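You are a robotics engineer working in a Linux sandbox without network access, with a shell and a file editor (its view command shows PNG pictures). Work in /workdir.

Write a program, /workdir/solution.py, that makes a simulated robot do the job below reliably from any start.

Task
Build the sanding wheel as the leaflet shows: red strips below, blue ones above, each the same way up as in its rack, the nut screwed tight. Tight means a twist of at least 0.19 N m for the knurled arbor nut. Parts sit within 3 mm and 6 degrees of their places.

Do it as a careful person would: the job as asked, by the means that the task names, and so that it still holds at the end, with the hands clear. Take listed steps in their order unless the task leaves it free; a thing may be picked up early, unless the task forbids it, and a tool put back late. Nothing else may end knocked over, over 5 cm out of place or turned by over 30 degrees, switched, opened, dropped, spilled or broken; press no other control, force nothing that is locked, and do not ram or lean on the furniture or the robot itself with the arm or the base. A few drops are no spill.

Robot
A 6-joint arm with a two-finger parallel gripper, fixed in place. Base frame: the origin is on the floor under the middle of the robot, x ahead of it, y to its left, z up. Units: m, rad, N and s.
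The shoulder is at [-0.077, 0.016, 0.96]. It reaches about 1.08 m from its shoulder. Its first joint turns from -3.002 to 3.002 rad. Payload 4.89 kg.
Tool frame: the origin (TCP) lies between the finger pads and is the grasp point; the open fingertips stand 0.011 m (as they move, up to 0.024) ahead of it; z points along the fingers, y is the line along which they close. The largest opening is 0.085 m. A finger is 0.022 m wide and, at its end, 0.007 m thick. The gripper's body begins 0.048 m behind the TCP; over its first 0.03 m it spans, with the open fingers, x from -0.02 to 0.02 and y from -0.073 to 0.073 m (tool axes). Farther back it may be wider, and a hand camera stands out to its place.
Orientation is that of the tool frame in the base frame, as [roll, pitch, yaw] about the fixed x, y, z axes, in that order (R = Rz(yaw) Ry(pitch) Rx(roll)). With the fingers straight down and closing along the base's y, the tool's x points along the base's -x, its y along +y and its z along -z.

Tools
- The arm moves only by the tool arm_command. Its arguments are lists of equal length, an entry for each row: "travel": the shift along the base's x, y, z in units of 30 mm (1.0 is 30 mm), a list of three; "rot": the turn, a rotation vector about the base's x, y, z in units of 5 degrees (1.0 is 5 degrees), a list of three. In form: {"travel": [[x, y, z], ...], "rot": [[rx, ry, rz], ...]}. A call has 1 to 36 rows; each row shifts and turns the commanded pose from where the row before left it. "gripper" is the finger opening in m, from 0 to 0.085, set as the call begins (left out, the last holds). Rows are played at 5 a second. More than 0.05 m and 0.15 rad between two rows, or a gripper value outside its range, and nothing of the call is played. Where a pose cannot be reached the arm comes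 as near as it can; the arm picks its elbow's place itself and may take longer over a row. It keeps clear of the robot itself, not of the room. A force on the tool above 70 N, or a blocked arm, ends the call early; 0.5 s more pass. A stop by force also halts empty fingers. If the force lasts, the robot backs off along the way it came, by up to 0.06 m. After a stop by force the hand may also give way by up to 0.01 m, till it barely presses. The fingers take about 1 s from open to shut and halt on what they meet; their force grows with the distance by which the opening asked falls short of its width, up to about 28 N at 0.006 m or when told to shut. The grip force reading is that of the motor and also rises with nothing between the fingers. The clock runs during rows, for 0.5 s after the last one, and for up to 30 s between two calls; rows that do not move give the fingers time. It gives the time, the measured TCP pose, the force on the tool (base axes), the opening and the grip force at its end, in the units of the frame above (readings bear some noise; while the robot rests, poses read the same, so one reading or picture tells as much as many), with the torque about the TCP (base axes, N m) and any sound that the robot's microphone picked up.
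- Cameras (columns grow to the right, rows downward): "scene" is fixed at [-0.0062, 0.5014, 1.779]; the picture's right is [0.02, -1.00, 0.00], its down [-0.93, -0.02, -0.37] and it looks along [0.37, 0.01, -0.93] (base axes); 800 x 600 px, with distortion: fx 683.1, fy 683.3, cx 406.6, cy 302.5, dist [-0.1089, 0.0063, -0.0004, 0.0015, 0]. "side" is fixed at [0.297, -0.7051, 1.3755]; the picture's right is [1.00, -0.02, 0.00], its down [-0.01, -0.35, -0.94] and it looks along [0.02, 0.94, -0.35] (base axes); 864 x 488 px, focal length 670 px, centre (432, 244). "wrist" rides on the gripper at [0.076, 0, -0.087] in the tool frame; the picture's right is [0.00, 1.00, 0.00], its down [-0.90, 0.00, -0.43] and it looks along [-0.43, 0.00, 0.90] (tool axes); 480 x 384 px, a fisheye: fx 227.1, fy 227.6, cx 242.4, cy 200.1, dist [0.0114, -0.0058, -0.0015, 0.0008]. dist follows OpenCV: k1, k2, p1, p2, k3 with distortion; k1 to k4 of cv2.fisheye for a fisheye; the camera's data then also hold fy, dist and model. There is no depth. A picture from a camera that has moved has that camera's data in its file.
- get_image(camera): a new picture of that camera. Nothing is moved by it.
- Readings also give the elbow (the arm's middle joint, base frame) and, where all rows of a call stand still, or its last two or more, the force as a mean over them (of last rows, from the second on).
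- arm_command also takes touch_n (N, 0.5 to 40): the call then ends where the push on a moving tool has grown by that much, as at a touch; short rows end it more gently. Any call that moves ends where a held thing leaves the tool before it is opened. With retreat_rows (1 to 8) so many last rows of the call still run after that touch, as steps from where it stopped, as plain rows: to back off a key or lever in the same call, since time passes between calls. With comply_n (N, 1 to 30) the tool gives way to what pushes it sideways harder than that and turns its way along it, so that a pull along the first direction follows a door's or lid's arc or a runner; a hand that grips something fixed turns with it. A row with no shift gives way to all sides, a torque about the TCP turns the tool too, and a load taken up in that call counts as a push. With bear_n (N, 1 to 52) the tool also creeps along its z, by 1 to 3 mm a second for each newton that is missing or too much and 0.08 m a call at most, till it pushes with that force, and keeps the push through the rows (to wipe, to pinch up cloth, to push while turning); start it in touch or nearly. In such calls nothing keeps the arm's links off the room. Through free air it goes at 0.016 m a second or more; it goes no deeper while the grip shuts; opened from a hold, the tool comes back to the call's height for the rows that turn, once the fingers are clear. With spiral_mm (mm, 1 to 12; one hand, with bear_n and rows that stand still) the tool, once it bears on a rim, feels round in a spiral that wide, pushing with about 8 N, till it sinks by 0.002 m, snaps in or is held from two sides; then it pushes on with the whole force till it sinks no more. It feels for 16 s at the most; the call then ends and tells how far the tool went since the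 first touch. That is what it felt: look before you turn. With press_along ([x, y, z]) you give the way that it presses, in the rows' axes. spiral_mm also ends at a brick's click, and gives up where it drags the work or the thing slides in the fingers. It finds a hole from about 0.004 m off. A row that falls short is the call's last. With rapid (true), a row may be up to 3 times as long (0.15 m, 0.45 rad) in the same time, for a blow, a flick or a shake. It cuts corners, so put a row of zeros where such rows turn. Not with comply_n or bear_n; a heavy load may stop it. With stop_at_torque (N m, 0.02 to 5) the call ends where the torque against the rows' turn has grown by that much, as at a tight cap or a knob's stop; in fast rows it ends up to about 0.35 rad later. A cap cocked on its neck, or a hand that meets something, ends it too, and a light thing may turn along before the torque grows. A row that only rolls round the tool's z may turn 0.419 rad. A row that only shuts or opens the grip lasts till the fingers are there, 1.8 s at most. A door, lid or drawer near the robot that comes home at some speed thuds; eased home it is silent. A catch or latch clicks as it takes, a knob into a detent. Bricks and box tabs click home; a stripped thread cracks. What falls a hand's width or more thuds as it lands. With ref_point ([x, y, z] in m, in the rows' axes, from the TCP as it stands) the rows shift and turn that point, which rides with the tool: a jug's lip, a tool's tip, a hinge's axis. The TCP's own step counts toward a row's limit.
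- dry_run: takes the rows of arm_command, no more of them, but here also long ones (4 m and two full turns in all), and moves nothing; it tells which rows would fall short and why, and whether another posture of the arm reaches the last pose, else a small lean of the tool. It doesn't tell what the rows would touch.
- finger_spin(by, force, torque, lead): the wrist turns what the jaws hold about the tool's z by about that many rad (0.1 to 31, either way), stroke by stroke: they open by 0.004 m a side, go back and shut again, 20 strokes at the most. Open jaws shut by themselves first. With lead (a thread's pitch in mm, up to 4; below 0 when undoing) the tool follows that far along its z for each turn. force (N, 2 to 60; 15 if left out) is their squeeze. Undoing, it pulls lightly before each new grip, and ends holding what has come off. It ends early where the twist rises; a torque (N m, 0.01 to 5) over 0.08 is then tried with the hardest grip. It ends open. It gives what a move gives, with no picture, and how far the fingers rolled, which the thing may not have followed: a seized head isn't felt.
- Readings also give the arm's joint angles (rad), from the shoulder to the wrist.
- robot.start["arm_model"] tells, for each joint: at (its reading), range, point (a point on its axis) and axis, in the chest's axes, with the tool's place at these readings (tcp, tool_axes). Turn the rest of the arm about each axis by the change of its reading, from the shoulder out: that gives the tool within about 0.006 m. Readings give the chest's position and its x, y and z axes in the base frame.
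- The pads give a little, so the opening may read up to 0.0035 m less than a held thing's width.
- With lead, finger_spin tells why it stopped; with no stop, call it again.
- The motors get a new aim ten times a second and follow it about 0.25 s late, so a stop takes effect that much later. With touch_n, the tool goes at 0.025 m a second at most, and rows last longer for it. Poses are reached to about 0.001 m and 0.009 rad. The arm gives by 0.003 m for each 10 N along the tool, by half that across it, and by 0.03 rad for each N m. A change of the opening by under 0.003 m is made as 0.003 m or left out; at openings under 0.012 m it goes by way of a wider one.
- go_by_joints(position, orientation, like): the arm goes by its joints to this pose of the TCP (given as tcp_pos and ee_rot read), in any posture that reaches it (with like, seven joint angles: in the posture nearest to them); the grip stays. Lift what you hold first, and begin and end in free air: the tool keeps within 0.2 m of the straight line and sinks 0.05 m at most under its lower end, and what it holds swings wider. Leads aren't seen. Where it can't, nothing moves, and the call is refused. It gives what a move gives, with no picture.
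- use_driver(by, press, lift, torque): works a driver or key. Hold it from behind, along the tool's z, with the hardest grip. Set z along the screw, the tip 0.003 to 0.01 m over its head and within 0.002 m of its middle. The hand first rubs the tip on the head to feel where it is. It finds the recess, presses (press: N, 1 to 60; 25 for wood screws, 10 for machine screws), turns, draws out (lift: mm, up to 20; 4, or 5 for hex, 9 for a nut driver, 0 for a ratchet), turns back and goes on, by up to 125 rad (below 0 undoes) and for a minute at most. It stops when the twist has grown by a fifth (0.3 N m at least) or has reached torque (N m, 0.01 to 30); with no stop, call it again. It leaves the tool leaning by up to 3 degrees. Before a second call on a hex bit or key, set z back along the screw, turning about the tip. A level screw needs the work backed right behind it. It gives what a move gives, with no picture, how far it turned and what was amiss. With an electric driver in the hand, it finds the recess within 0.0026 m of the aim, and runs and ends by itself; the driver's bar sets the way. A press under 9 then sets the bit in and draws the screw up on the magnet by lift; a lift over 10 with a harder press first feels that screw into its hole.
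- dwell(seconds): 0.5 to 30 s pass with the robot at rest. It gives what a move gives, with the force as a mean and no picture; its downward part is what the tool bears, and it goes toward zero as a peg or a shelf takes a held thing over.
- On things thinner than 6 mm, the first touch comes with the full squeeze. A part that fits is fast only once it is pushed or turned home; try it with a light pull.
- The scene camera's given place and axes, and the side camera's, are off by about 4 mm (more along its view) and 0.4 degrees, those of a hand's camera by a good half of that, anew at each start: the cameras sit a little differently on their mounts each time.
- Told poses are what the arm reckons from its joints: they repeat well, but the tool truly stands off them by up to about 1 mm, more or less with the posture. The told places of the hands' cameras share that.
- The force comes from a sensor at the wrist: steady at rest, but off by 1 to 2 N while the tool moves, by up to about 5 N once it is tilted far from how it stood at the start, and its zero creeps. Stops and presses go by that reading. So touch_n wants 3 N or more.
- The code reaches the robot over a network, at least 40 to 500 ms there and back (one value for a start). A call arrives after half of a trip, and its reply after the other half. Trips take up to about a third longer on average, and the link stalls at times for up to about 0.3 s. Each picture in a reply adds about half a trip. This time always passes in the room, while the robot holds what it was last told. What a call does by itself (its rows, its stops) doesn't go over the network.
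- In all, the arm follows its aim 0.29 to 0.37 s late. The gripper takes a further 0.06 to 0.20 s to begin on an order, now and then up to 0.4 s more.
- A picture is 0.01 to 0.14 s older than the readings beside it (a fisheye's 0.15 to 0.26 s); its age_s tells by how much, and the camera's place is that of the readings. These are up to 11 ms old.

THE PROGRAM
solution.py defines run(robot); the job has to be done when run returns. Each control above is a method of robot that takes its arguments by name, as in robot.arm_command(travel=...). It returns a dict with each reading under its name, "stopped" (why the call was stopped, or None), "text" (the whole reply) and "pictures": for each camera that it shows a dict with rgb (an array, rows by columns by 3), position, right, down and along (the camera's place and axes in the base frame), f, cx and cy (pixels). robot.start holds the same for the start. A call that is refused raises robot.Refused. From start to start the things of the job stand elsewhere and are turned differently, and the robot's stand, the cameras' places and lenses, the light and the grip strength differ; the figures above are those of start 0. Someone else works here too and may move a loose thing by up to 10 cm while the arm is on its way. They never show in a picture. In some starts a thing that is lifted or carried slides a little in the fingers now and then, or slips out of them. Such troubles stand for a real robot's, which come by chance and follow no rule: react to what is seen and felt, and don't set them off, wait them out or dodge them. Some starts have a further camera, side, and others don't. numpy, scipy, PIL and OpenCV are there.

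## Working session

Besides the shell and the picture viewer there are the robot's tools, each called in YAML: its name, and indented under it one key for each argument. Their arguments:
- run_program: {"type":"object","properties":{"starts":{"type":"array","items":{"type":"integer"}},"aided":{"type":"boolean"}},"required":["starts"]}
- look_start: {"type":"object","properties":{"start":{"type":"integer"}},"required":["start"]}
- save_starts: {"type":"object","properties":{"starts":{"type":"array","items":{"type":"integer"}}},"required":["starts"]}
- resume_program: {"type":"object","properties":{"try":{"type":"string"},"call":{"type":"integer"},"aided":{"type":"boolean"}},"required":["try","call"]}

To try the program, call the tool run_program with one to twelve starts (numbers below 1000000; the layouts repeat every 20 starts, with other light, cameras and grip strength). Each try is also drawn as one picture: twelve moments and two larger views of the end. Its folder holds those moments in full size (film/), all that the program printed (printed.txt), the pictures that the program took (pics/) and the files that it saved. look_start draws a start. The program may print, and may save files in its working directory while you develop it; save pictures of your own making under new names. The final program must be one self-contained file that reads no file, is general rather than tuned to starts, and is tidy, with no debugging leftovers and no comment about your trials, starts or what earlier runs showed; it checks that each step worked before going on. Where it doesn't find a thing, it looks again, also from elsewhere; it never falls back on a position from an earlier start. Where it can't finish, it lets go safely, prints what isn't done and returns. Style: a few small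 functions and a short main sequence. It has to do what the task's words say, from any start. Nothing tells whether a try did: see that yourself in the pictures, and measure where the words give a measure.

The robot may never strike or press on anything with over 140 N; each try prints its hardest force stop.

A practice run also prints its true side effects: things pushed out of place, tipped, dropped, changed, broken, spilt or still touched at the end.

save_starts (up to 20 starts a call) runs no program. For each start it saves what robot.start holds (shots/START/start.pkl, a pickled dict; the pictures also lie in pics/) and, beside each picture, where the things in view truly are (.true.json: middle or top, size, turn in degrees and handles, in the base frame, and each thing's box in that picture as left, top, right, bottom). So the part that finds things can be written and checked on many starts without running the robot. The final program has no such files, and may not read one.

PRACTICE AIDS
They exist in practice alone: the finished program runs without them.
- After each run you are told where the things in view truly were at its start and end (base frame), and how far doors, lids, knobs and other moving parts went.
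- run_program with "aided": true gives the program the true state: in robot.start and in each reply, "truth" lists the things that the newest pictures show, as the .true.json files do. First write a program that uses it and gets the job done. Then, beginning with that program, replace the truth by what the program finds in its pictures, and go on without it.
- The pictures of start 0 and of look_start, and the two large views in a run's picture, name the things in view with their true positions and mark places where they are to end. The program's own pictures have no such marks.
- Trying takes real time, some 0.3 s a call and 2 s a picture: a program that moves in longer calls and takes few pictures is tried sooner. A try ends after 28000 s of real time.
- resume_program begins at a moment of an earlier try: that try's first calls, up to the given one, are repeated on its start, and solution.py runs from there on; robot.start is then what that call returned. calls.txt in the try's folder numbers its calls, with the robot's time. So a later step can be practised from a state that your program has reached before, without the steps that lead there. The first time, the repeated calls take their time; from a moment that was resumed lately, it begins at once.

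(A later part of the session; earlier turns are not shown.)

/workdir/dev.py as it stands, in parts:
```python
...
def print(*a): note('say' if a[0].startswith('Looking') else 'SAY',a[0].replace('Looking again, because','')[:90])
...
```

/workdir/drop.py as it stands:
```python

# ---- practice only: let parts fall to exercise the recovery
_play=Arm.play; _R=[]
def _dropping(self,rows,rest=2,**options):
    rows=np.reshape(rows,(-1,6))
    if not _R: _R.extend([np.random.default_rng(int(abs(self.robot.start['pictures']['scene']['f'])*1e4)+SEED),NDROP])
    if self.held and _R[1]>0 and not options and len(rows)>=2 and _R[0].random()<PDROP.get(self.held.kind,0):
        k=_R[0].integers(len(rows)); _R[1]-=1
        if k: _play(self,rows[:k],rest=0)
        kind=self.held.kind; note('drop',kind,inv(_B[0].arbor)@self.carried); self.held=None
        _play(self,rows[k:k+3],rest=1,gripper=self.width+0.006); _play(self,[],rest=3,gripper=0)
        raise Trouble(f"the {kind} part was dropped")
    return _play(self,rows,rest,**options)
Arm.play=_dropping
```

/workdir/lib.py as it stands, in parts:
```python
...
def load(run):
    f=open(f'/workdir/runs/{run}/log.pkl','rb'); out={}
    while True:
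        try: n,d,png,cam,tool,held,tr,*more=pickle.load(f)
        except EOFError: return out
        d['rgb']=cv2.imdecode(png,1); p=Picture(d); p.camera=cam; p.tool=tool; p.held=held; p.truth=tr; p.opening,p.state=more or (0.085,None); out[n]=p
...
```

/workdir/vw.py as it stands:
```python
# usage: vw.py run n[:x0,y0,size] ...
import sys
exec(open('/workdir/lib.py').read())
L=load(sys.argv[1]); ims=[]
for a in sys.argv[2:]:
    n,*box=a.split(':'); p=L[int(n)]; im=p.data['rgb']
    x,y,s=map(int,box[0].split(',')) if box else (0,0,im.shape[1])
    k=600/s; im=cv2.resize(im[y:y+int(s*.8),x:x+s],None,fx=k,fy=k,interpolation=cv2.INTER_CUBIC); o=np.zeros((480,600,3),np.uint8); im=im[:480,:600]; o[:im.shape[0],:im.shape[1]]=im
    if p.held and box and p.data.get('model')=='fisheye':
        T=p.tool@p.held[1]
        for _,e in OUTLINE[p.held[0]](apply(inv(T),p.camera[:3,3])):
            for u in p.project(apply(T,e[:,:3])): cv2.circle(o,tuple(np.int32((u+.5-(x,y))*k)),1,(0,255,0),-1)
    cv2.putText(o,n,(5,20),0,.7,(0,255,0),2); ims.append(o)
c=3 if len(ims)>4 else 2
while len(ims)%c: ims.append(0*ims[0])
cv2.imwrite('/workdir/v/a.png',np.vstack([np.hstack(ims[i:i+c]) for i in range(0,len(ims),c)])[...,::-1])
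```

run_program:
  starts: [115,108,120,121,122,123,124,125,126,127]
  aided: true

```text
start 115: the program ran to its end; ended at 1146 s after 694 calls; force stops 0; side effects: none; picture: runs/035_start115/film.png
truly, at the start (base frame, m): flange disc middle [0.263, 0.552, 0.744], turned -72.0 degrees; flange disc middle [0.291, 0.655, 0.744], turned -53.0 degrees; flange disc middle [0.516, 0.316, 0.744], turned 118.0 degrees; slotted hub middle [0.138, 0.717, 0.758], turned 84.0 degrees; long sanding strip middle [0.263, 0.801, 0.763], turned 46.0 degrees; long sanding strip middle [0.29, 0.774, 0.763], turned 46.0 degrees; long sanding strip middle [0.318, 0.748, 0.763], turned 46.0 degrees; long sanding strip middle [0.345, 0.721, 0.763], turned 46.0 degrees; long sanding strip middle [0.372, 0.695, 0.763], turned 46.0 degrees; long sanding strip middle [0.399, 0.668, 0.763], turned 46.0 degrees; slotted hub middle [0.473, 0.484, 0.758], turned -140.0 degrees; short sanding strip middle [0.538, 0.538, 0.763], turned 45.0 degrees; short sanding strip middle [0.564, 0.511, 0.763], turned 45.0 degrees; short sanding strip middle [0.591, 0.484, 0.763], turned 45.0 degrees; short sanding strip middle [0.618, 0.457, 0.763], turned 45.0 degrees; short sanding strip middle [0.645, 0.43, 0.763], turned 45.0 degrees
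truly, at the end (base frame, m): flange disc middle [0.446, 0.573, 0.858], turned -121.0 degrees; flange disc middle [0.446, 0.573, 0.814], turned 156.0 degrees; flange disc middle [0.446, 0.573, 0.902], turned 135.0 degrees; slotted hub middle [0.445, 0.573, 0.88], turned 75.0 degrees; long sanding strip middle [0.456, 0.614, 0.835], turned 76.0 degrees; long sanding strip middle [0.487, 0.584, 0.835], turned 16.0 degrees; long sanding strip middle [0.414, 0.602, 0.835], turned 136.0 degrees; long sanding strip middle [0.404, 0.561, 0.835], turned -164.0 degrees; long sanding strip middle [0.435, 0.531, 0.835], turned -104.0 degrees; long sanding strip middle [0.477, 0.543, 0.835], turned -44.0 degrees; slotted hub middle [0.445, 0.573, 0.836], turned 16.0 degrees; short sanding strip middle [0.41, 0.564, 0.879], turned -165.0 degrees; short sanding strip middle [0.42, 0.598, 0.879], turned 135.0 degrees; short sanding strip middle [0.435, 0.538, 0.879], turned -107.0 degrees; short sanding strip middle [0.471, 0.548, 0.879], turned -45.0 degrees; short sanding strip middle [0.455, 0.608, 0.879], turned 75.0 degrees
 1137 p141 SAY The wheel is built and the nut is tight.

start 108: the program ran to its end; ended at 1131 s after 698 calls; force stops 0; side effects: none; picture: runs/035_start108/film.png
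truly, at the start (base frame, m): flange disc middle [0.314, 0.719, 0.744], turned 145.0 degrees; flange disc middle [0.493, 0.429, 0.744], turned 119.0 degrees; flange disc middle [0.601, 0.293, 0.744], turned 3.0 degrees; slotted hub middle [0.263, 0.636, 0.758], turned -96.0 degrees; long sanding strip middle [0.341, 0.811, 0.763], turned 46.0 degrees; long sanding strip middle [0.368, 0.784, 0.763], turned 46.0 degrees; long sanding strip middle [0.395, 0.758, 0.763], turned 46.0 degrees; long sanding strip middle [0.423, 0.731, 0.763], turned 46.0 degrees; long sanding strip middle [0.45, 0.705, 0.763], turned 46.0 degrees; long sanding strip middle [0.477, 0.679, 0.763], turned 46.0 degrees; slotted hub middle [0.39, 0.531, 0.758], turned 3.0 degrees; short sanding strip middle [0.569, 0.497, 0.763], turned 47.0 degrees; short sanding strip middle [0.596, 0.471, 0.763], turned 47.0 degrees; short sanding strip middle [0.624, 0.445, 0.763], turned 47.0 degrees; short sanding strip middle [0.652, 0.418, 0.763], turned 47.0 degrees; short sanding strip middle [0.679, 0.392, 0.763], turned 47.0 degrees
truly, at the end (base frame, m): flange disc middle [0.516, 0.573, 0.858], turned -65.0 degrees; flange disc middle [0.516, 0.572, 0.814], turned 106.0 degrees; flange disc middle [0.516, 0.573, 0.902], turned 3.0 degrees; slotted hub middle [0.516, 0.573, 0.88], turned -164.0 degrees; long sanding strip middle [0.528, 0.614, 0.835], turned 75.0 degrees; long sanding strip middle [0.558, 0.583, 0.835], turned 15.0 degrees; long sanding strip middle [0.486, 0.603, 0.835], turned 135.0 degrees; long sanding strip middle [0.475, 0.562, 0.835], turned -165.0 degrees; long sanding strip middle [0.506, 0.531, 0.835], turned -105.0 degrees; long sanding strip middle [0.547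, 0.542, 0.835], turned -45.0 degrees; slotted hub middle [0.516, 0.572, 0.836], turned -45.0 degrees; short sanding strip middle [0.491, 0.598, 0.879], turned 136.0 degrees; short sanding strip middle [0.482, 0.563, 0.879], turned -164.0 degrees; short sanding strip middle [0.508, 0.538, 0.879], turned -104.0 degrees; short sanding strip middle [0.542, 0.548, 0.879], turned -44.0 degrees; short sanding strip middle [0.525, 0.608, 0.879], turned 76.0 degrees
 1122 p129 SAY The wheel is built and the nut is tight.

start 120: the program ran to its end; ended at 1479 s after 874 calls; force stops 0; side effects: none; picture: runs/035_start120/film.png
truly, at the start (base frame, m): flange disc middle [0.249, 0.616, 0.744], turned 27.0 degrees; flange disc middle [0.318, 0.532, 0.744], turned 100.0 degrees; flange disc middle [0.37, 0.449, 0.744], turned -15.0 degrees; slotted hub middle [0.112, 0.631, 0.758], turned -23.0 degrees; long sanding strip middle [0.276, 0.728, 0.763], turned 45.0 degrees; long sanding strip middle [0.303, 0.702, 0.763], turned 45.0 degrees; long sanding strip middle [0.33, 0.675, 0.763], turned 45.0 degrees; long sanding strip middle [0.356, 0.648, 0.763], turned 45.0 degrees; long sanding strip middle [0.383, 0.621, 0.763], turned 45.0 degrees; long sanding strip middle [0.41, 0.594, 0.763], turned 45.0 degrees; slotted hub middle [0.462, 0.24, 0.758], turned -13.0 degrees; short sanding strip middle [0.521, 0.459, 0.763], turned 43.0 degrees; short sanding strip middle [0.547, 0.431, 0.763], turned 43.0 degrees; short sanding strip middle [0.573, 0.404, 0.763], turned 43.0 degrees; short sanding strip middle [0.599, 0.376, 0.763], turned 43.0 degrees; short sanding strip middle [0.625, 0.349, 0.763], turned 43.0 degrees
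truly, at the end (base frame, m): flange disc middle [0.249, 0.616, 0.744], turned 27.0 degrees; flange disc middle [0.445, 0.502, 0.858], turned 20.0 degrees; flange disc middle [0.446, 0.502, 0.814], turned 120.0 degrees; slotted hub middle [0.445, 0.502, 0.88], turned -45.0 degrees; long sanding strip middle [0.457, 0.544, 0.835], turned 74.0 degrees; long sanding strip middle [0.487, 0.513, 0.835], turned 14.0 degrees; long sanding strip middle [0.416, 0.533, 0.835], turned 134.0 degrees; long sanding strip middle [0.404, 0.492, 0.835], turned -166.0 degrees; long sanding strip middle [0.434, 0.461, 0.835], turned -106.0 degrees; long sanding strip middle [0.476, 0.471, 0.835], turned -46.0 degrees; slotted hub middle [0.446, 0.502, 0.836], turned 14.0 degrees; short sanding strip middle [0.436, 0.467, 0.879], turned -106.0 degrees; short sanding strip middle [0.42, 0.527, 0.879], turned 135.0 degrees; short sanding strip middle [0.411, 0.493, 0.879], turned -165.0 degrees; short sanding strip middle [0.47, 0.476, 0.879], turned -45.0 degrees; short sanding strip middle [0.485, 0.552, 0.744], turned 127.0 degrees
 1461 p194 SAY The wheel is not finished, because the blue part cannot be reached. Parts not yet put on:

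start 121: the program ran to its end; ended at 1876 s after 1279 calls; force stops 0; side effects: sander short on the floor; picture: runs/035_start121/film.png
truly, at the start (base frame, m): flange disc middle [0.41, 0.545, 0.744], turned 164.0 degrees; flange disc middle [0.417, 0.797, 0.744], turned 123.0 degrees; flange disc middle [0.599, 0.347, 0.744], turned -142.0 degrees; slotted hub middle [0.448, 0.378, 0.758], turned 66.0 degrees; long sanding strip middle [0.393, 0.692, 0.763], turned 45.0 degrees; long sanding strip middle [0.419, 0.665, 0.763], turned 45.0 degrees; long sanding strip middle [0.446, 0.638, 0.763], turned 45.0 degrees; long sanding strip middle [0.473, 0.611, 0.763], turned 45.0 degrees; long sanding strip middle [0.5, 0.584, 0.763], turned 45.0 degrees; long sanding strip middle [0.526, 0.557, 0.763], turned 45.0 degrees; slotted hub middle [0.642, 0.186, 0.758], turned -160.0 degrees; short sanding strip middle [0.642, 0.452, 0.763], turned 43.0 degrees; short sanding strip middle [0.668, 0.425, 0.763], turned 43.0 degrees; short sanding strip middle [0.694, 0.397, 0.763], turned 43.0 degrees; short sanding strip middle [0.72, 0.369, 0.763], turned 43.0 degrees; short sanding strip middle [0.746, 0.341, 0.763], turned 43.0 degrees
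truly, at the end (base frame, m): flange disc middle [0.552, 0.467, 0.858], turned 134.0 degrees; flange disc middle [0.417, 0.797, 0.744], turned 123.0 degrees; flange disc middle [0.552, 0.467, 0.814], turned -117.0 degrees; slotted hub middle [0.552, 0.466, 0.836], turned 75.0 degrees; long sanding strip middle [0.563, 0.508, 0.835], turned 75.0 degrees; long sanding strip middle [0.593, 0.477, 0.835], turned 15.0 degrees; long sanding strip middle [0.522, 0.497, 0.835], turned 135.0 degrees; long sanding strip middle [0.51, 0.456, 0.835], turned -165.0 degrees; long sanding strip middle [0.54, 0.425, 0.835], turned -105.0 degrees; long sanding strip middle [0.582, 0.436, 0.835], turned -45.0 degrees; slotted hub middle [0.552, 0.467, 0.88], turned -105.0 degrees; short sanding strip middle [0.517, 0.458, 0.879], turned -165.0 degrees; short sanding strip middle [0.526, 0.492, 0.879], turned 135.0 degrees; short sanding strip middle [0.192, 0.058, 0.031], turned 123.0 degrees; short sanding strip middle [0.542, 0.432, 0.879], turned -103.0 degrees; short sanding strip middle [0.577, 0.441, 0.879], turned -45.0 degrees
 1860 p285 SAY The wheel is not finished, because no blue part was found. Parts not yet put on: blue, dis

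start 122: the program ran to its end; ended at 1038 s after 510 calls; force stops 0; side effects: none; picture: runs/035_start122/film.png
truly, at the start (base frame, m): flange disc middle [0.281, 0.607, 0.744], turned 13.0 degrees; flange disc middle [0.487, 0.4, 0.744], turned -20.0 degrees; flange disc middle [0.645, 0.294, 0.744], turned 35.0 degrees; slotted hub middle [0.383, 0.441, 0.758], turned 132.0 degrees; long sanding strip middle [0.347, 0.728, 0.763], turned 45.0 degrees; long sanding strip middle [0.373, 0.702, 0.763], turned 45.0 degrees; long sanding strip middle [0.4, 0.675, 0.763], turned 45.0 degrees; long sanding strip middle [0.427, 0.648, 0.763], turned 45.0 degrees; long sanding strip middle [0.454, 0.621, 0.763], turned 45.0 degrees; long sanding strip middle [0.481, 0.594, 0.763], turned 45.0 degrees; slotted hub middle [0.407, 0.538, 0.758], turned -41.0 degrees; short sanding strip middle [0.598, 0.468, 0.763], turned 44.0 degrees; short sanding strip middle [0.625, 0.44, 0.763], turned 44.0 degrees; short sanding strip middle [0.651, 0.413, 0.763], turned 44.0 degrees; short sanding strip middle [0.677, 0.385, 0.763], turned 44.0 degrees; short sanding strip middle [0.703, 0.358, 0.763], turned 44.0 degrees
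truly, at the end (base frame, m): flange disc middle [0.516, 0.502, 0.902], turned -4.0 degrees; flange disc middle [0.516, 0.502, 0.814], turned 70.0 degrees; flange disc middle [0.516, 0.502, 0.858], turned 19.0 degrees; slotted hub middle [0.516, 0.502, 0.88], turned 73.0 degrees; long sanding strip middle [0.528, 0.544, 0.835], turned 74.0 degrees; long sanding strip middle [0.558, 0.513, 0.835], turned 14.0 degrees; long sanding strip middle [0.486, 0.533, 0.835], turned 134.0 degrees; long sanding strip middle [0.475, 0.491, 0.835], turned -166.0 degrees; long sanding strip middle [0.505, 0.461, 0.835], turned -105.0 degrees; long sanding strip middle [0.547, 0.472, 0.835], turned -46.0 degrees; slotted hub middle [0.516, 0.502, 0.836], turned -106.0 degrees; short sanding strip middle [0.481, 0.495, 0.879], turned -169.0 degrees; short sanding strip middle [0.492, 0.529, 0.879], turned 132.0 degrees; short sanding strip middle [0.505, 0.468, 0.879], turned -108.0 degrees; short sanding strip middle [0.541, 0.476, 0.879], turned -47.0 degrees; short sanding strip middle [0.527, 0.537, 0.879], turned 73.0 degrees
 1028 p115 SAY The wheel is built and the nut is tight.

start 123: the program ran to its end; ended at 1033 s after 505 calls; force stops 0; side effects: none; picture: runs/035_start123/film.png
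truly, at the start (base frame, m): flange disc middle [0.279, 0.443, 0.744], turned 18.0 degrees; flange disc middle [0.187, 0.63, 0.744], turned 1.0 degrees; flange disc middle [0.525, 0.246, 0.744], turned 128.0 degrees; slotted hub middle [0.446, 0.371, 0.758], turned -14.0 degrees; long sanding strip middle [0.316, 0.697, 0.763], turned 45.0 degrees; long sanding strip middle [0.343, 0.671, 0.763], turned 45.0 degrees; long sanding strip middle [0.37, 0.644, 0.763], turned 45.0 degrees; long sanding strip middle [0.397, 0.617, 0.763], turned 45.0 degrees; long sanding strip middle [0.424, 0.59, 0.763], turned 45.0 degrees; long sanding strip middle [0.451, 0.564, 0.763], turned 45.0 degrees; slotted hub middle [0.38, 0.499, 0.758], turned 99.0 degrees; short sanding strip middle [0.564, 0.426, 0.763], turned 52.0 degrees; short sanding strip middle [0.594, 0.403, 0.763], turned 52.0 degrees; short sanding strip middle [0.624, 0.38, 0.763], turned 52.0 degrees; short sanding strip middle [0.654, 0.356, 0.763], turned 52.0 degrees; short sanding strip middle [0.684, 0.333, 0.763], turned 52.0 degrees
truly, at the end (base frame, m): flange disc middle [0.481, 0.467, 0.814], turned -9.0 degrees; flange disc middle [0.48, 0.466, 0.902], turned 31.0 degrees; flange disc middle [0.481, 0.466, 0.858], turned 141.0 degrees; slotted hub middle [0.481, 0.467, 0.836], turned 137.0 degrees; long sanding strip middle [0.49, 0.509, 0.835], turned 77.0 degrees; long sanding strip middle [0.522, 0.479, 0.835], turned 17.0 degrees; long sanding strip middle [0.45, 0.496, 0.835], turned 137.0 degrees; long sanding strip middle [0.44, 0.454, 0.835], turned -163.0 degrees; long sanding strip middle [0.471, 0.425, 0.835], turned -103.0 degrees; long sanding strip middle [0.512, 0.437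, 0.835], turned -43.0 degrees; slotted hub middle [0.481, 0.467, 0.88], turned 15.0 degrees; short sanding strip middle [0.491, 0.501, 0.879], turned 75.0 degrees; short sanding strip middle [0.455, 0.492, 0.879], turned 135.0 degrees; short sanding strip middle [0.446, 0.457, 0.879], turned -165.0 degrees; short sanding strip middle [0.472, 0.432, 0.879], turned -105.0 degrees; short sanding strip middle [0.507, 0.441, 0.879], turned -45.0 degrees
 1023 p109 SAY The wheel is built and the nut is tight.

start 124: the program ran to its end; ended at 1132 s after 483 calls; force stops 0; side effects: none; picture: runs/035_start124/film.png
truly, at the start (base frame, m): flange disc middle [0.188, 0.578, 0.744], turned 87.0 degrees; flange disc middle [0.321, 0.434, 0.744], turned 123.0 degrees; flange disc middle [0.613, 0.207, 0.744], turned 116.0 degrees; slotted hub middle [0.529, 0.137, 0.758], turned 45.0 degrees; long sanding strip middle [0.236, 0.679, 0.763], turned 48.0 degrees; long sanding strip middle [0.264, 0.654, 0.763], turned 48.0 degrees; long sanding strip middle [0.293, 0.628, 0.763], turned 48.0 degrees; long sanding strip middle [0.321, 0.603, 0.763], turned 48.0 degrees; long sanding strip middle [0.349, 0.577, 0.763], turned 48.0 degrees; long sanding strip middle [0.377, 0.552, 0.763], turned 48.0 degrees; slotted hub middle [0.444, 0.314, 0.758], turned 168.0 degrees; short sanding strip middle [0.538, 0.396, 0.763], turned 45.0 degrees; short sanding strip middle [0.564, 0.369, 0.763], turned 45.0 degrees; short sanding strip middle [0.591, 0.342, 0.763], turned 45.0 degrees; short sanding strip middle [0.618, 0.316, 0.763], turned 45.0 degrees; short sanding strip middle [0.645, 0.289, 0.763], turned 45.0 degrees
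truly, at the end (base frame, m): flange disc middle [0.446, 0.432, 0.902], turned 86.0 degrees; flange disc middle [0.446, 0.432, 0.814], turned 62.0 degrees; flange disc middle [0.446, 0.431, 0.858], turned -94.0 degrees; slotted hub middle [0.445, 0.432, 0.88], turned 75.0 degrees; long sanding strip middle [0.457, 0.473, 0.835], turned 75.0 degrees; long sanding strip middle [0.487, 0.443, 0.835], turned 15.0 degrees; long sanding strip middle [0.415, 0.462, 0.835], turned 135.0 degrees; long sanding strip middle [0.404, 0.421, 0.835], turned -165.0 degrees; long sanding strip middle [0.435, 0.39, 0.835], turned -105.0 degrees; long sanding strip middle [0.476, 0.401, 0.835], turned -45.0 degrees; slotted hub middle [0.446, 0.431, 0.836], turned -165.0 degrees; short sanding strip middle [0.411, 0.422, 0.879], turned -165.0 degrees; short sanding strip middle [0.42, 0.457, 0.879], turned 135.0 degrees; short sanding strip middle [0.436, 0.397, 0.879], turned -105.0 degrees; short sanding strip middle [0.47, 0.406, 0.879], turned -45.0 degrees; short sanding strip middle [0.455, 0.466, 0.879], turned 75.0 degrees
 1120 p109 SAY The wheel is built and the nut is tight.

start 125: the program ran to its end; ended at 1379 s after 721 calls; force stops 0; side effects: none; picture: runs/035_start125/film.png
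truly, at the start (base frame, m): flange disc middle [0.226, 0.34, 0.744], turned 146.0 degrees; flange disc middle [0.327, 0.376, 0.744], turned -56.0 degrees; flange disc middle [0.396, 0.325, 0.744], turned 134.0 degrees; slotted hub middle [0.375, 0.229, 0.758], turned 99.0 degrees; long sanding strip middle [0.263, 0.587, 0.763], turned 48.0 degrees; long sanding strip middle [0.291, 0.561, 0.763], turned 48.0 degrees; long sanding strip middle [0.319, 0.536, 0.763], turned 48.0 degrees; long sanding strip middle [0.348, 0.511, 0.763], turned 48.0 degrees; long sanding strip middle [0.376, 0.485, 0.763], turned 48.0 degrees; long sanding strip middle [0.404, 0.46, 0.763], turned 48.0 degrees; slotted hub middle [0.462, 0.191, 0.758], turned 141.0 degrees; short sanding strip middle [0.536, 0.31, 0.763], turned 33.0 degrees; short sanding strip middle [0.557, 0.279, 0.763], turned 33.0 degrees; short sanding strip middle [0.578, 0.247, 0.763], turned 33.0 degrees; short sanding strip middle [0.599, 0.215, 0.763], turned 33.0 degrees; short sanding strip middle [0.62, 0.183, 0.763], turned 33.0 degrees
truly, at the end (base frame, m): flange disc middle [0.446, 0.361, 0.902], turned 117.0 degrees; flange disc middle [0.445, 0.36, 0.858], turned -157.0 degrees; flange disc middle [0.445, 0.361, 0.814], turned -80.0 degrees; slotted hub middle [0.446, 0.361, 0.836], turned 74.0 degrees; long sanding strip middle [0.458, 0.402, 0.835], turned 74.0 degrees; long sanding strip middle [0.487, 0.371, 0.835], turned 14.0 degrees; long sanding strip middle [0.416, 0.392, 0.835], turned 134.0 degrees; long sanding strip middle [0.404, 0.35, 0.835], turned -166.0 degrees; long sanding strip middle [0.434, 0.319, 0.835], turned -106.0 degrees; long sanding strip middle [0.476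, 0.33, 0.835], turned -46.0 degrees; slotted hub middle [0.445, 0.361, 0.88], turned 134.0 degrees; short sanding strip middle [0.42, 0.387, 0.879], turned 134.0 degrees; short sanding strip middle [0.41, 0.352, 0.879], turned -166.0 degrees; short sanding strip middle [0.435, 0.326, 0.879], turned -106.0 degrees; short sanding strip middle [0.47, 0.335, 0.879], turned -46.0 degrees; short sanding strip middle [0.455, 0.395, 0.879], turned 74.0 degrees
 1370 p152 SAY The wheel is built and the nut is tight.

start 126: the program ran to its end; ended at 1051 s after 499 calls; force stops 0; side effects: none; picture: runs/035_start126/film.png
truly, at the start (base frame, m): flange disc middle [0.209, 0.439, 0.744], turned 53.0 degrees; flange disc middle [0.166, 0.54, 0.744], turned -38.0 degrees; flange disc middle [0.569, 0.124, 0.744], turned 175.0 degrees; slotted hub middle [0.407, 0.351, 0.758], turned -149.0 degrees; long sanding strip middle [0.254, 0.596, 0.763], turned 53.0 degrees; long sanding strip middle [0.284, 0.573, 0.763], turned 53.0 degrees; long sanding strip middle [0.314, 0.55, 0.763], turned 53.0 degrees; long sanding strip middle [0.345, 0.527, 0.763], turned 53.0 degrees; long sanding strip middle [0.375, 0.505, 0.763], turned 53.0 degrees; long sanding strip middle [0.405, 0.482, 0.763], turned 53.0 degrees; slotted hub middle [0.305, 0.409, 0.758], turned -115.0 degrees; short sanding strip middle [0.542, 0.344, 0.763], turned 32.0 degrees; short sanding strip middle [0.562, 0.311, 0.763], turned 32.0 degrees; short sanding strip middle [0.583, 0.279, 0.763], turned 32.0 degrees; short sanding strip middle [0.603, 0.247, 0.763], turned 32.0 degrees; short sanding strip middle [0.623, 0.215, 0.763], turned 32.0 degrees
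truly, at the end (base frame, m): flange disc middle [0.481, 0.396, 0.814], turned -12.0 degrees; flange disc middle [0.481, 0.396, 0.902], turned 82.0 degrees; flange disc middle [0.481, 0.396, 0.858], turned -169.0 degrees; slotted hub middle [0.481, 0.396, 0.836], turned -43.0 degrees; long sanding strip middle [0.49, 0.438, 0.835], turned 77.0 degrees; long sanding strip middle [0.522, 0.409, 0.835], turned 17.0 degrees; long sanding strip middle [0.45, 0.426, 0.835], turned 137.0 degrees; long sanding strip middle [0.44, 0.384, 0.835], turned -163.0 degrees; long sanding strip middle [0.47, 0.354, 0.835], turned -103.0 degrees; long sanding strip middle [0.512, 0.366, 0.835], turned -43.0 degrees; slotted hub middle [0.481, 0.396, 0.88], turned -103.0 degrees; short sanding strip middle [0.447, 0.385, 0.879], turned -162.0 degrees; short sanding strip middle [0.473, 0.361, 0.879], turned -103.0 degrees; short sanding strip middle [0.455, 0.421, 0.879], turned 137.0 degrees; short sanding strip middle [0.507, 0.371, 0.879], turned -44.0 degrees; short sanding strip middle [0.489, 0.431, 0.879], turned 77.0 degrees
 1041 p110 SAY The wheel is built and the nut is tight.

start 127: the program ran to its end; ended at 1074 s after 517 calls; force stops 0; side effects: none; picture: runs/035_start127/film.png
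truly, at the start (base frame, m): flange disc middle [0.154, 0.584, 0.744], turned 46.0 degrees; flange disc middle [0.28, 0.395, 0.744], turned 39.0 degrees; flange disc middle [0.481, 0.483, 0.744], turned -118.0 degrees; slotted hub middle [0.212, 0.458, 0.758], turned 42.0 degrees; long sanding strip middle [0.251, 0.678, 0.763], turned 46.0 degrees; long sanding strip middle [0.278, 0.651, 0.763], turned 46.0 degrees; long sanding strip middle [0.306, 0.625, 0.763], turned 46.0 degrees; long sanding strip middle [0.333, 0.598, 0.763], turned 46.0 degrees; long sanding strip middle [0.36, 0.571, 0.763], turned 46.0 degrees; long sanding strip middle [0.387, 0.545, 0.763], turned 46.0 degrees; slotted hub middle [0.476, 0.232, 0.758], turned -53.0 degrees; short sanding strip middle [0.5, 0.347, 0.763], turned 54.0 degrees; short sanding strip middle [0.531, 0.325, 0.763], turned 54.0 degrees; short sanding strip middle [0.561, 0.303, 0.763], turned 54.0 degrees; short sanding strip middle [0.592, 0.281, 0.763], turned 54.0 degrees; short sanding strip middle [0.623, 0.259, 0.763], turned 54.0 degrees
truly, at the end (base frame, m): flange disc middle [0.446, 0.432, 0.902], turned 60.0 degrees; flange disc middle [0.446, 0.432, 0.858], turned -59.0 degrees; flange disc middle [0.445, 0.432, 0.814], turned -146.0 degrees; slotted hub middle [0.446, 0.431, 0.88], turned 15.0 degrees; long sanding strip middle [0.458, 0.473, 0.835], turned 74.0 degrees; long sanding strip middle [0.487, 0.442, 0.835], turned 14.0 degrees; long sanding strip middle [0.416, 0.462, 0.835], turned 134.0 degrees; long sanding strip middle [0.404, 0.421, 0.835], turned -166.0 degrees; long sanding strip middle [0.434, 0.39, 0.835], turned -106.0 degrees; long sanding strip middle [0.476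, 0.401, 0.835], turned -46.0 degrees; slotted hub middle [0.446, 0.432, 0.836], turned -46.0 degrees; short sanding strip middle [0.421, 0.457, 0.879], turned 135.0 degrees; short sanding strip middle [0.436, 0.397, 0.879], turned -105.0 degrees; short sanding strip middle [0.411, 0.422, 0.879], turned -165.0 degrees; short sanding strip middle [0.471, 0.406, 0.879], turned -45.0 degrees; short sanding strip middle [0.455, 0.466, 0.879], turned 75.0 degrees
 1064 p107 SAY The wheel is built and the nut is tight.
```

```bash
cd /workdir && for r in runs/035_*; do echo $r; grep " say " $r/notes.txt; done; grep -n "STEP\|say\|take\|put\|lies\|reply.*left\|thud" runs/035_start121/notes.txt | cut -c1-200 | sed -n '/STEP 10/,$p' | head -70
```

```text
runs/035_start108
  248 p33 say  the red part is not in the fingers.
  601 p75 say  the hub part is not in the fingers.
runs/035_start115
  361 p53 say  the disc part is not in the fingers.
  527 p76 say  the blue part is not in the fingers.
  719 p98 say  the blue part is not in the fingers.
runs/035_start120
  701 p85 say  the blue part is not in the fingers.
  834 p103 say  the blue part cannot be reached.
  920 p116 say  the blue part cannot be reached.
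 1012 p129 say  the blue part cannot be reached.
 1101 p142 say  the blue part cannot be reached.
 1193 p155 say  the blue part cannot be reached.
 1284 p168 say  the blue part cannot be reached.
 1372 p181 say  the blue part cannot be reached.
 1461 p194 say  the blue part cannot be reached.
runs/035_start121
  505 p69 say  the blue part is not in the fingers.
  773 p110 say  no blue part was found.
  922 p135 say  no blue part was found.
 1074 p160 say  no blue part was found.
 1203 p181 say  no blue part was found.
 1354 p206 say  no blue part was found.
 1535 p235 say  no blue part was found.
 1669 p256 say  no blue part was found.
 1860 p285 say  no blue part was found.
runs/035_start122
  742 p97 say  the disc part is not in the fingers.
runs/035_start123
  435 p51 say  the disc part is not where it was.
runs/035_start124
runs/035_start125
  340 p47 say  the red part is not in the fingers.
  445 p61 say  the fingers did not shut on the red part.
  599 p77 say  the red part is not where it was.
runs/035_start126
runs/035_start127
114:  444 p60 STEP 10 blue
115:  449 p60 take blue [113.1 32.5 40.5 | 0.0 0.0 87.5] [114.1 56.0 47.5 | -180.0 0.0 -92.5] 0.006
126:  483 p67 STEP 11 blue
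127:  491 p67 take blue [151.0 30.8 40.5 | 0.0 0.0 87.5] [152.0 54.3 47.5 | -180.0 0.0 -92.5] 0.006
130:  505 p69   reply stopped in row 10: the held thing left the tool; the commanded pose is now the measured on ['heard:thud'] F [-0.1, -0.1, -0.3] w 0.000
131:  505 p69 say  the blue part is not in the fingers.
132:  507 p69   reply  ['heard:thud, thud'] F [-0.3, 0.1, -0.4] w 0.000
148:  574 p82 lies blue 0.291 [550.1 473.7 872.2 | 175.8 26.1 138.3]
152:  602 p86 lies blue 0.231 [527.7 501.3 871.6 | 170.6 32.8 -78.3]
153:  602 p86 STEP 11 blue
154:  618 p86 take blue [55.3 -147.4 34.5 | 0.0 0.0 75.0] [61.4 -124.7 41.5 | -180.0 0.0 -105.0] 0.012
165:  653 p93 STEP 12 blue
166:  662 p93 take blue [189.0 29.2 40.5 | 0.0 0.0 87.5] [190.0 52.6 47.5 | -180.0 0.0 -92.5] 0.006
177:  697 p100 STEP 13 blue
178:  705 p100 take blue [226.9 27.5 40.5 | 0.0 0.0 87.5] [228.0 51.0 47.5 | -180.0 0.0 -92.5] 0.006
189:  737 p105 STEP 14 blue
190:  744 p105 take blue [264.9 25.9 40.5 | 0.0 0.0 87.5] [265.9 49.3 47.5 | -180.0 0.0 -92.5] 0.006
199:  773 p110 STEP 15 blue
200:  773 p110 say  no blue part was found.
224:  846 p123 lies blue 0.274 [544.0 433.2 897.7 | 83.5 31.6 26.2]
228:  871 p127 lies blue 0.251 [564.1 492.5 895.8 | -93.1 43.8 -76.2]
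232:  897 p131 lies blue 0.325 [576.8 445.3 892.9 | 88.5 12.0 95.0]
236:  922 p135 lies blue 0.138 [529.9 489.5 885.3 | 119.0 35.0 -69.9]
237:  922 p135 STEP 15 blue
238:  922 p135 say  no blue part was found.
262: 1001 p148 lies blue 0.273 [543.2 442.4 897.0 | -65.2 28.0 108.1]
266: 1026 p152 lies blue 0.256 [559.9 484.2 896.1 | -1.3 -5.9 108.7]
270: 1049 p156 lies blue 0.344 [573.9 449.6 894.2 | 86.0 22.0 105.3]
274: 1074 p160 lies blue 0.144 [532.6 476.1 888.8 | 111.3 46.5 -43.8]
275: 1074 p160 STEP 15 blue
276: 1074 p160 say  no blue part was found.
300: 1156 p173 lies blue 0.260 [524.3 464.8 892.6 | -94.3 20.7 40.2]
304: 1180 p177 lies blue 0.143 [529.3 481.4 899.9 | 167.4 90.0 0.0]
308: 1203 p181 lies blue 0.165 [529.8 487.9 882.9 | 136.6 51.8 -45.5]
309: 1203 p181 STEP 15 blue
310: 1203 p181 say  no blue part was found.
334: 1282 p194 lies blue 0.155 [524.5 464.9 897.2 | -94.3 62.1 42.8]
338: 1306 p198 lies blue 0.146 [529.6 481.1 899.8 | 166.9 90.0 0.0]
342: 1330 p202 lies blue 0.317 [576.3 444.9 894.1 | 87.3 15.0 88.3]
346: 1354 p206 lies blue 0.178 [529.9 486.1 883.0 | 121.4 33.4 -59.6]
347: 1354 p206 STEP 15 blue
348: 1354 p206 say  no blue part was found.
372: 1433 p219 lies blue 0.314 [576.1 444.2 894.3 | 90.7 24.4 88.2]
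376: 1456 p223 lies blue 0.274 [531.3 488.8 882.5 | 132.8 44.6 -53.3]
380: 1481 p227 lies blue 0.085 [537.4 487.7 902.5 | -73.3 90.0 0.0]
384: 1509 p231 lies blue 0.218 [569.0 455.1 869.4 | -174.0 -3.8 -45.6]
388: 1535 p235 lies blue 0.173 [530.6 479.5 885.4 | 113.1 34.8 -47.8]
389: 1535 p235 STEP 15 blue
390: 1535 p235 say  no blue part was found.
414: 1619 p248 lies blue 0.307 [526.5 490.6 894.7 | 87.4 19.8 -91.4]
418: 1644 p252 lies blue 0.319 [528.3 485.4 894.1 | 90.8 29.0 -80.0]
422: 1669 p256 lies blue 0.159 [529.2 487.7 886.7 | 110.3 32.4 -67.1]
423: 1669 p256 STEP 15 blue
424: 1669 p256 say  no blue part was found.
448: 1755 p269 lies blue 0.355 [543.3 441.9 894.1 | -87.4 23.2 102.1]
452: 1782 p273 lies blue 0.290 [530.6 488.8 882.7 | 152.3 57.1 -30.1]
456: 1808 p277 lies blue 0.358 [541.3 479.9 896.3 | 0.0 0.0 142.7]
460: 1835 p281 lies blue 0.069 [555.1 438.8 871.7 | -159.9 25.3 81.1]
464: 1860 p285 lies blue 0.171 [531.2 485.1 881.6 | 125.6 32.0 -53.2]
465: 1860 p285 STEP 15 blue
466: 1860 p285 say  no blue part was found.
467: 1860 p285 SAY The wheel is not finished, because no blue part was found. Parts not yet put on: blue, dis
```

```bash
cd /workdir && sed -n 112,165p runs/035_start121/notes.txt | cut -c1-200; cat > t73.py <<'E'
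exec(open('/workdir/lib.py').read())
import sys
L=load(sys.argv[1])
for n in map(int,sys.argv[2:]):
    print(n,[(t['centre'],t['yaw'],t.get('tilt')) for t in L[n].truth if 'short' in t['name']])
E
python3 t73.py 035_start121 67 68 69 70 71 72; python3 vw.py 035_start121 66 67 68 69 70 71
```

```text
  440 p59 lower hub [-0.7 -0.2 -0.6 | 0.0 0.1 0.2]
  444 p60 on arbor hub 0.834 0.348 [0.0 0.1 -0.5 | 0.0 0.0 -0.5]
  444 p60 STEP 10 blue
  449 p60 take blue [113.1 32.5 40.5 | 0.0 0.0 87.5] [114.1 56.0 47.5 | -180.0 0.0 -92.5] 0.006
  449 p61 refit blue 0.917 [1.4 1.5 0.0 | 0.0 0.0 0.1]
  456 p62 held blue 0.909 [-0.5 0.5 -0.3 | -0.0 0.0 0.0]
  465 p63 held blue 0.909 [0.2 -0.0 -0.3 | 0.0 0.0 -0.0]
  465 p63 hub 0.809 [-0.3 0.6 0.0 | 0.0 0.0 -0.4]
  467 p63 aim [-0.6 0.0 39.0 | -0.1 -0.2 0.0]
  472 p63 lower blue [-0.2 -0.0 -0.2 | -0.1 -0.1 0.0]
  474 p64 hub 0.689 [-0.2 0.7 0.0 | 0.0 0.0 -2.7]
  476 p65 hub 0.635 [-0.1 0.5 0.0 | 0.0 0.0 -3.6]
  477 p66 hub 0.714 [-0.4 0.3 0.0 | 0.0 0.0 -0.9]
  483 p67 in slot 0.735 [0.0 -0.6 -2.1 | 0.0 0.0 1.7]
  483 p67 STEP 11 blue
  491 p67 take blue [151.0 30.8 40.5 | 0.0 0.0 87.5] [152.0 54.3 47.5 | -180.0 0.0 -92.5] 0.006
  491 p68 refit blue 0.902 [1.8 1.9 0.0 | 0.0 0.0 0.1]
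  498 p69 held blue 0.818 [-0.9 0.6 -0.3 | 0.0 0.0 -0.0]
  505 p69   reply stopped in row 10: the held thing left the tool; the commanded pose is now the measured on ['heard:thud'] F [-0.1, -0.1, -0.3] w 0.000
  505 p69 say  the blue part is not in the fingers.
  507 p69   reply  ['heard:thud, thud'] F [-0.3, 0.1, -0.4] w 0.000
  522 p72 ring nut 1.815 [147.5 -129.4 18.5 | 0.0 0.0 -0.0]
  522 p72 ring disc 1.573 [-330.6 140.8 8.0 | 0.0 0.0 -0.0]
  522 p72 still in 0.414
  522 p72 no way [270.0 120.0 360.0 | 180.0 0.0 -90.0]
  537 p75 no way [-300.0 120.0 360.0 | 180.0 0.0 -90.0]
  553 p78 ring nut 1.939 [147.0 -128.1 18.5 | 0.0 0.0 -0.0]
  553 p78 ring disc 1.843 [-329.3 140.5 8.0 | 0.0 0.0 -0.0]
  553 p78 still in 0.477
  553 p78 clue blue 0.246 [-26.0, -2.0, 165.0]
  553 p78 clue blue 0.036 [4.0, -26.0, 195.0]
  553 p78 clue blue 0.008 [-86.0, -38.0, 15.0]
  553 p78 clue blue 0.007 [-62.0, -26.0, 75.0]
  574 p82 in slot -0.496 [-1.5 0.3 -11.7 | 0.0 0.0 2.3]
  574 p82 fits [550.0 473.6 872.2 | 175.8 26.1 137.9] [-1, 3, 3, -2, -4, -1, -2, -4, -1, -1, -2, -1, -1, 3, 3, -1, 3, 3]
  574 p82 necks [(3, -0.04), (-3, -0.04), (-4, -0.14), (3, -0.1)]
  574 p82 lies blue 0.291 [550.1 473.7 872.2 | 175.8 26.1 138.3]
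  602 p86 in slot -0.529 [-3.0 -1.5 -10.2 | 0.0 0.0 0.2]
  602 p86 fits [526.7 501.5 871.6 | 170.6 32.8 -75.5] [-1, -2, -2, -2, -4, -2, -2, -4, -2, -1, -2, -1, -1, -2, 4, -1, -2, -2]
  602 p86 necks [(4, -0.08), (-6, -0.06), (-6, 0.07), (2, -0.08)]
  602 p86 lies blue 0.231 [527.7 501.3 871.6 | 170.6 32.8 -78.3]
  602 p86 STEP 11 blue
  618 p86 take blue [55.3 -147.4 34.5 | 0.0 0.0 75.0] [61.4 -124.7 41.5 | -180.0 0.0 -105.0] 0.012
  618 p87 refit blue 0.869 [0.1 -0.7 0.0 | 0.0 0.0 0.1]
  625 p88 held blue 0.955 [-1.7 0.6 -0.2 | 0.0 0.0 -0.0]
  635 p89 held blue 0.955 [0.2 -0.1 -0.5 | 0.0 0.0 0.0]
  635 p89 hub 0.882 [-0.5 0.1 0.0 | 0.0 0.0 -1.1]
  637 p89 aim [0.8 0.2 38.9 | 0.0 -0.1 -0.2]
  642 p89 lower blue [0.2 0.4 -0.8 | 0.0 0.0 -0.2]
  644 p90 hub 0.665 [-0.6 0.5 0.0 | 0.0 0.0 -2.8]
  646 p91 hub 0.677 [-0.7 0.3 0.0 | 0.0 0.0 -2.2]
  648 p92 hub 0.713 [-0.6 0.1 0.0 | 0.0 0.0 -1.4]
  653 p93 in slot 0.757 [0.3 -0.8 -1.4 | 0.0 0.0 1.5]
  653 p93 STEP 12 blue
67 [([0.502, 0.332, 0.757], 30.0, 1), ([0.526, 0.492, 0.879], 139.0, 1), ([0.694, 0.397, 0.763], 43.0, 1), ([0.72, 0.369, 0.763], 43.0, 1), ([0.746, 0.341, 0.763], 43.0, 1)]
68 [([0.502, 0.332, 0.757], 30.0, 1), ([0.526, 0.492, 0.879], 139.0, 1), ([0.694, 0.397, 0.763], 43.0, 1), ([0.72, 0.369, 0.763], 43.0, 1), ([0.746, 0.341, 0.763], 43.0, 1)]
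69 [([0.502, 0.332, 0.757], 30.0, 1), ([0.526, 0.492, 0.879], 139.0, 1), ([0.693, 0.397, 0.763], 43.0, 1), ([0.72, 0.369, 0.763], 43.0, 1), ([0.746, 0.341, 0.763], 43.0, 1)]
70 [([0.502, 0.332, 0.757], 30.0, 1), ([0.526, 0.492, 0.879], 139.0, 1), ([0.193, 0.057, 0.031], 131.0, 90), ([0.72, 0.369, 0.763], 43.0, 1), ([0.746, 0.341, 0.763], 43.0, 1)]
71 [([0.502, 0.332, 0.757], 30.0, 1), ([0.526, 0.492, 0.879], 139.0, 1), ([0.193, 0.057, 0.031], 128.0, 90), ([0.72, 0.369, 0.763], 43.0, 1), ([0.746, 0.341, 0.763], 43.0, 1)]
72 [([0.502, 0.332, 0.757], 30.0, 1), ([0.526, 0.492, 0.879], 139.0, 1), ([0.193, 0.057, 0.031], 126.0, 90), ([0.72, 0.369, 0.763], 43.0, 1), ([0.746, 0.341, 0.763], 43.0, 1)]
```

View /workdir/v/a.png

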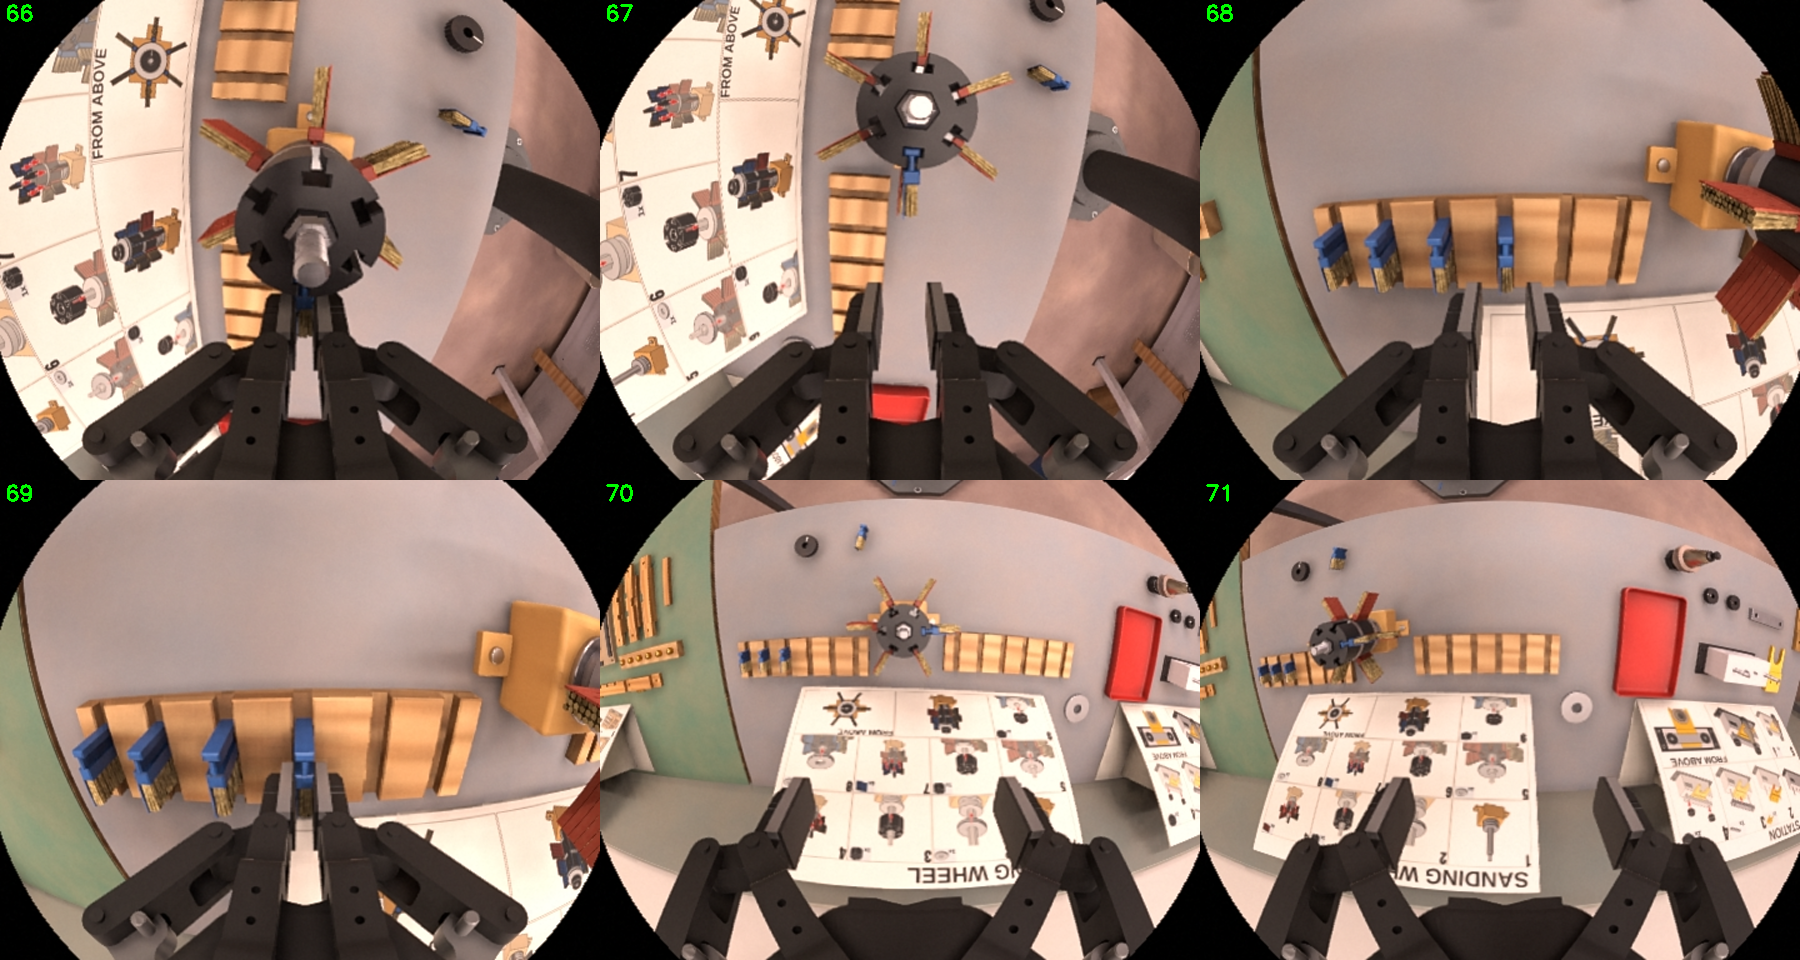

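```bash
cd /workdir && cat t65.py; cat mkdrop.sh; ls *.py | tr '\n' ' '; grep -n "STEP\|say\|take\|put\|lies\|reply.*left\|thud" runs/035_start120/notes.txt | cut -c1-200 | sed -n '/STEP 14/,$p' | head -20; python3 vw.py 035_start120 85 86 99 100 101 102
```

```text
exec(open('/workdir/lib.py').read())
import os,re
for run in sorted(r for r in os.listdir('runs') if r[:3] in ('022','023','024','025','030','032','033') and os.path.exists(f'runs/{r}/notes.txt')):
    lines=open(f'runs/{run}/notes.txt').read().splitlines(); step=None; take=None; L=None
    for i,l in enumerate(lines):
        if ' STEP ' in l: step=l.split()[3]
        if ' take ' in l: take=l
        if 'not in the fingers' in l and take and take.split()[3] in ('red','blue'):
            if L is None: L=load(run); A=arbor_of(run)
            n=int(l.split()[1][1:]); kind=take.split()[3]; name='long' if kind=='red' else 'short'
            out={tuple((apply(inv(A),t['centre'])/MM).round().astype(int).tolist()) for k in range(n+1,n+8) if k in L for t in L[k].truth or [] if name in t['name'] and 'centre' in t and abs(t['centre'][2]-0.763)>0.0015 and t['centre'][2]<0.81}
            print(run,kind,'step',step,'dt',int(l.split()[0])-int(take.split()[0]),'from',take.split()[4:6],sorted(out)[:2])
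#!/bin/bash
# mkdrop.sh seed ndrop p_ring p_strip
cd /workdir; ./build.sh; cat drop.py >> solution.py
echo "SEED,NDROP,PDROP=$1,$2,dict(disc=$3,hub=$3,nut=$3,red=$4,blue=$4)" >> solution.py
body.py dev.py devlib.py drop.py e1.py e2.py e3.py e4.py e5.py e6.py e7.py e70.py e71.py e72.py e8.py e9.py ed.py exp.py exp_head.py fitdev.py geo.py lib.py m1.py mkexp.py mkres.py old016.py solution.py t1.py t10.py t11.py t12.py t13.py t14.py t15.py t16.py t17.py t18.py t19.py t2.py t20.py t21.py t22.py t23.py t24.py t25.py t26.py t27.py t28.py t29.py t3.py t30.py t31.py t32.py t33.py t34.py t35.py t36.py t37.py t38.py t39.py t4.py t40.py t41.py t42.py t43.py t44.py t45.py t46.py t47.py t48.py t49.py t5.py t50.py t51.py t52.py t53.py t54.py t55.py t56.py t57.py t58.py t59.py t6.py t60.py t61.py t62.py t63.py t64.py t65.py t66.py t7.py t70.py t71.py t72.py t73.py t8.py t9.py truth.py vw.py 171:  679 p83 STEP 14 blue
172:  687 p83 take blue [234.9 -0.5 40.5 | 0.0 0.0 87.5] [236.0 23.0 47.5 | 180.0 0.0 -92.5] 0.006
175:  701 p85   reply stopped in row 7: the held thing left the tool; the commanded pose is now the measured one ['heard:thud'] F [1.2, 0.5, -1.0] w 0.000
176:  701 p85 say  the blue part is not in the fingers.
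197:  782 p98 lies blue 0.701 [510.3 546.7 744.0 | 90.0 0.0 121.2]
198:  782 p98 STEP 14 blue
199:  799 p98 take blue [272.9 -2.1 40.5 | 0.0 0.0 87.5] [273.9 21.3 47.5 | 180.0 0.0 -92.5] 0.006
210:  834 p103 STEP 15 blue
211:  834 p103 say  the blue part cannot be reached.
234:  920 p116 lies blue 0.679 [509.6 551.0 744.0 | 90.0 0.0 129.6]
235:  920 p116 STEP 15 blue
236:  920 p116 say  the blue part cannot be reached.
259: 1012 p129 lies blue 0.689 [510.1 548.1 744.0 | 90.0 0.0 125.2]
260: 1012 p129 STEP 15 blue
261: 1012 p129 say  the blue part cannot be reached.
284: 1101 p142 lies blue 0.715 [509.9 547.1 744.0 | 90.0 0.0 122.7]
285: 1101 p142 STEP 15 blue
286: 1101 p142 say  the blue part cannot be reached.
308: 1193 p155 lies blue 0.681 [510.9 547.4 744.0 | 90.0 0.0 123.7]
309: 1193 p155 STEP 15 blue
```

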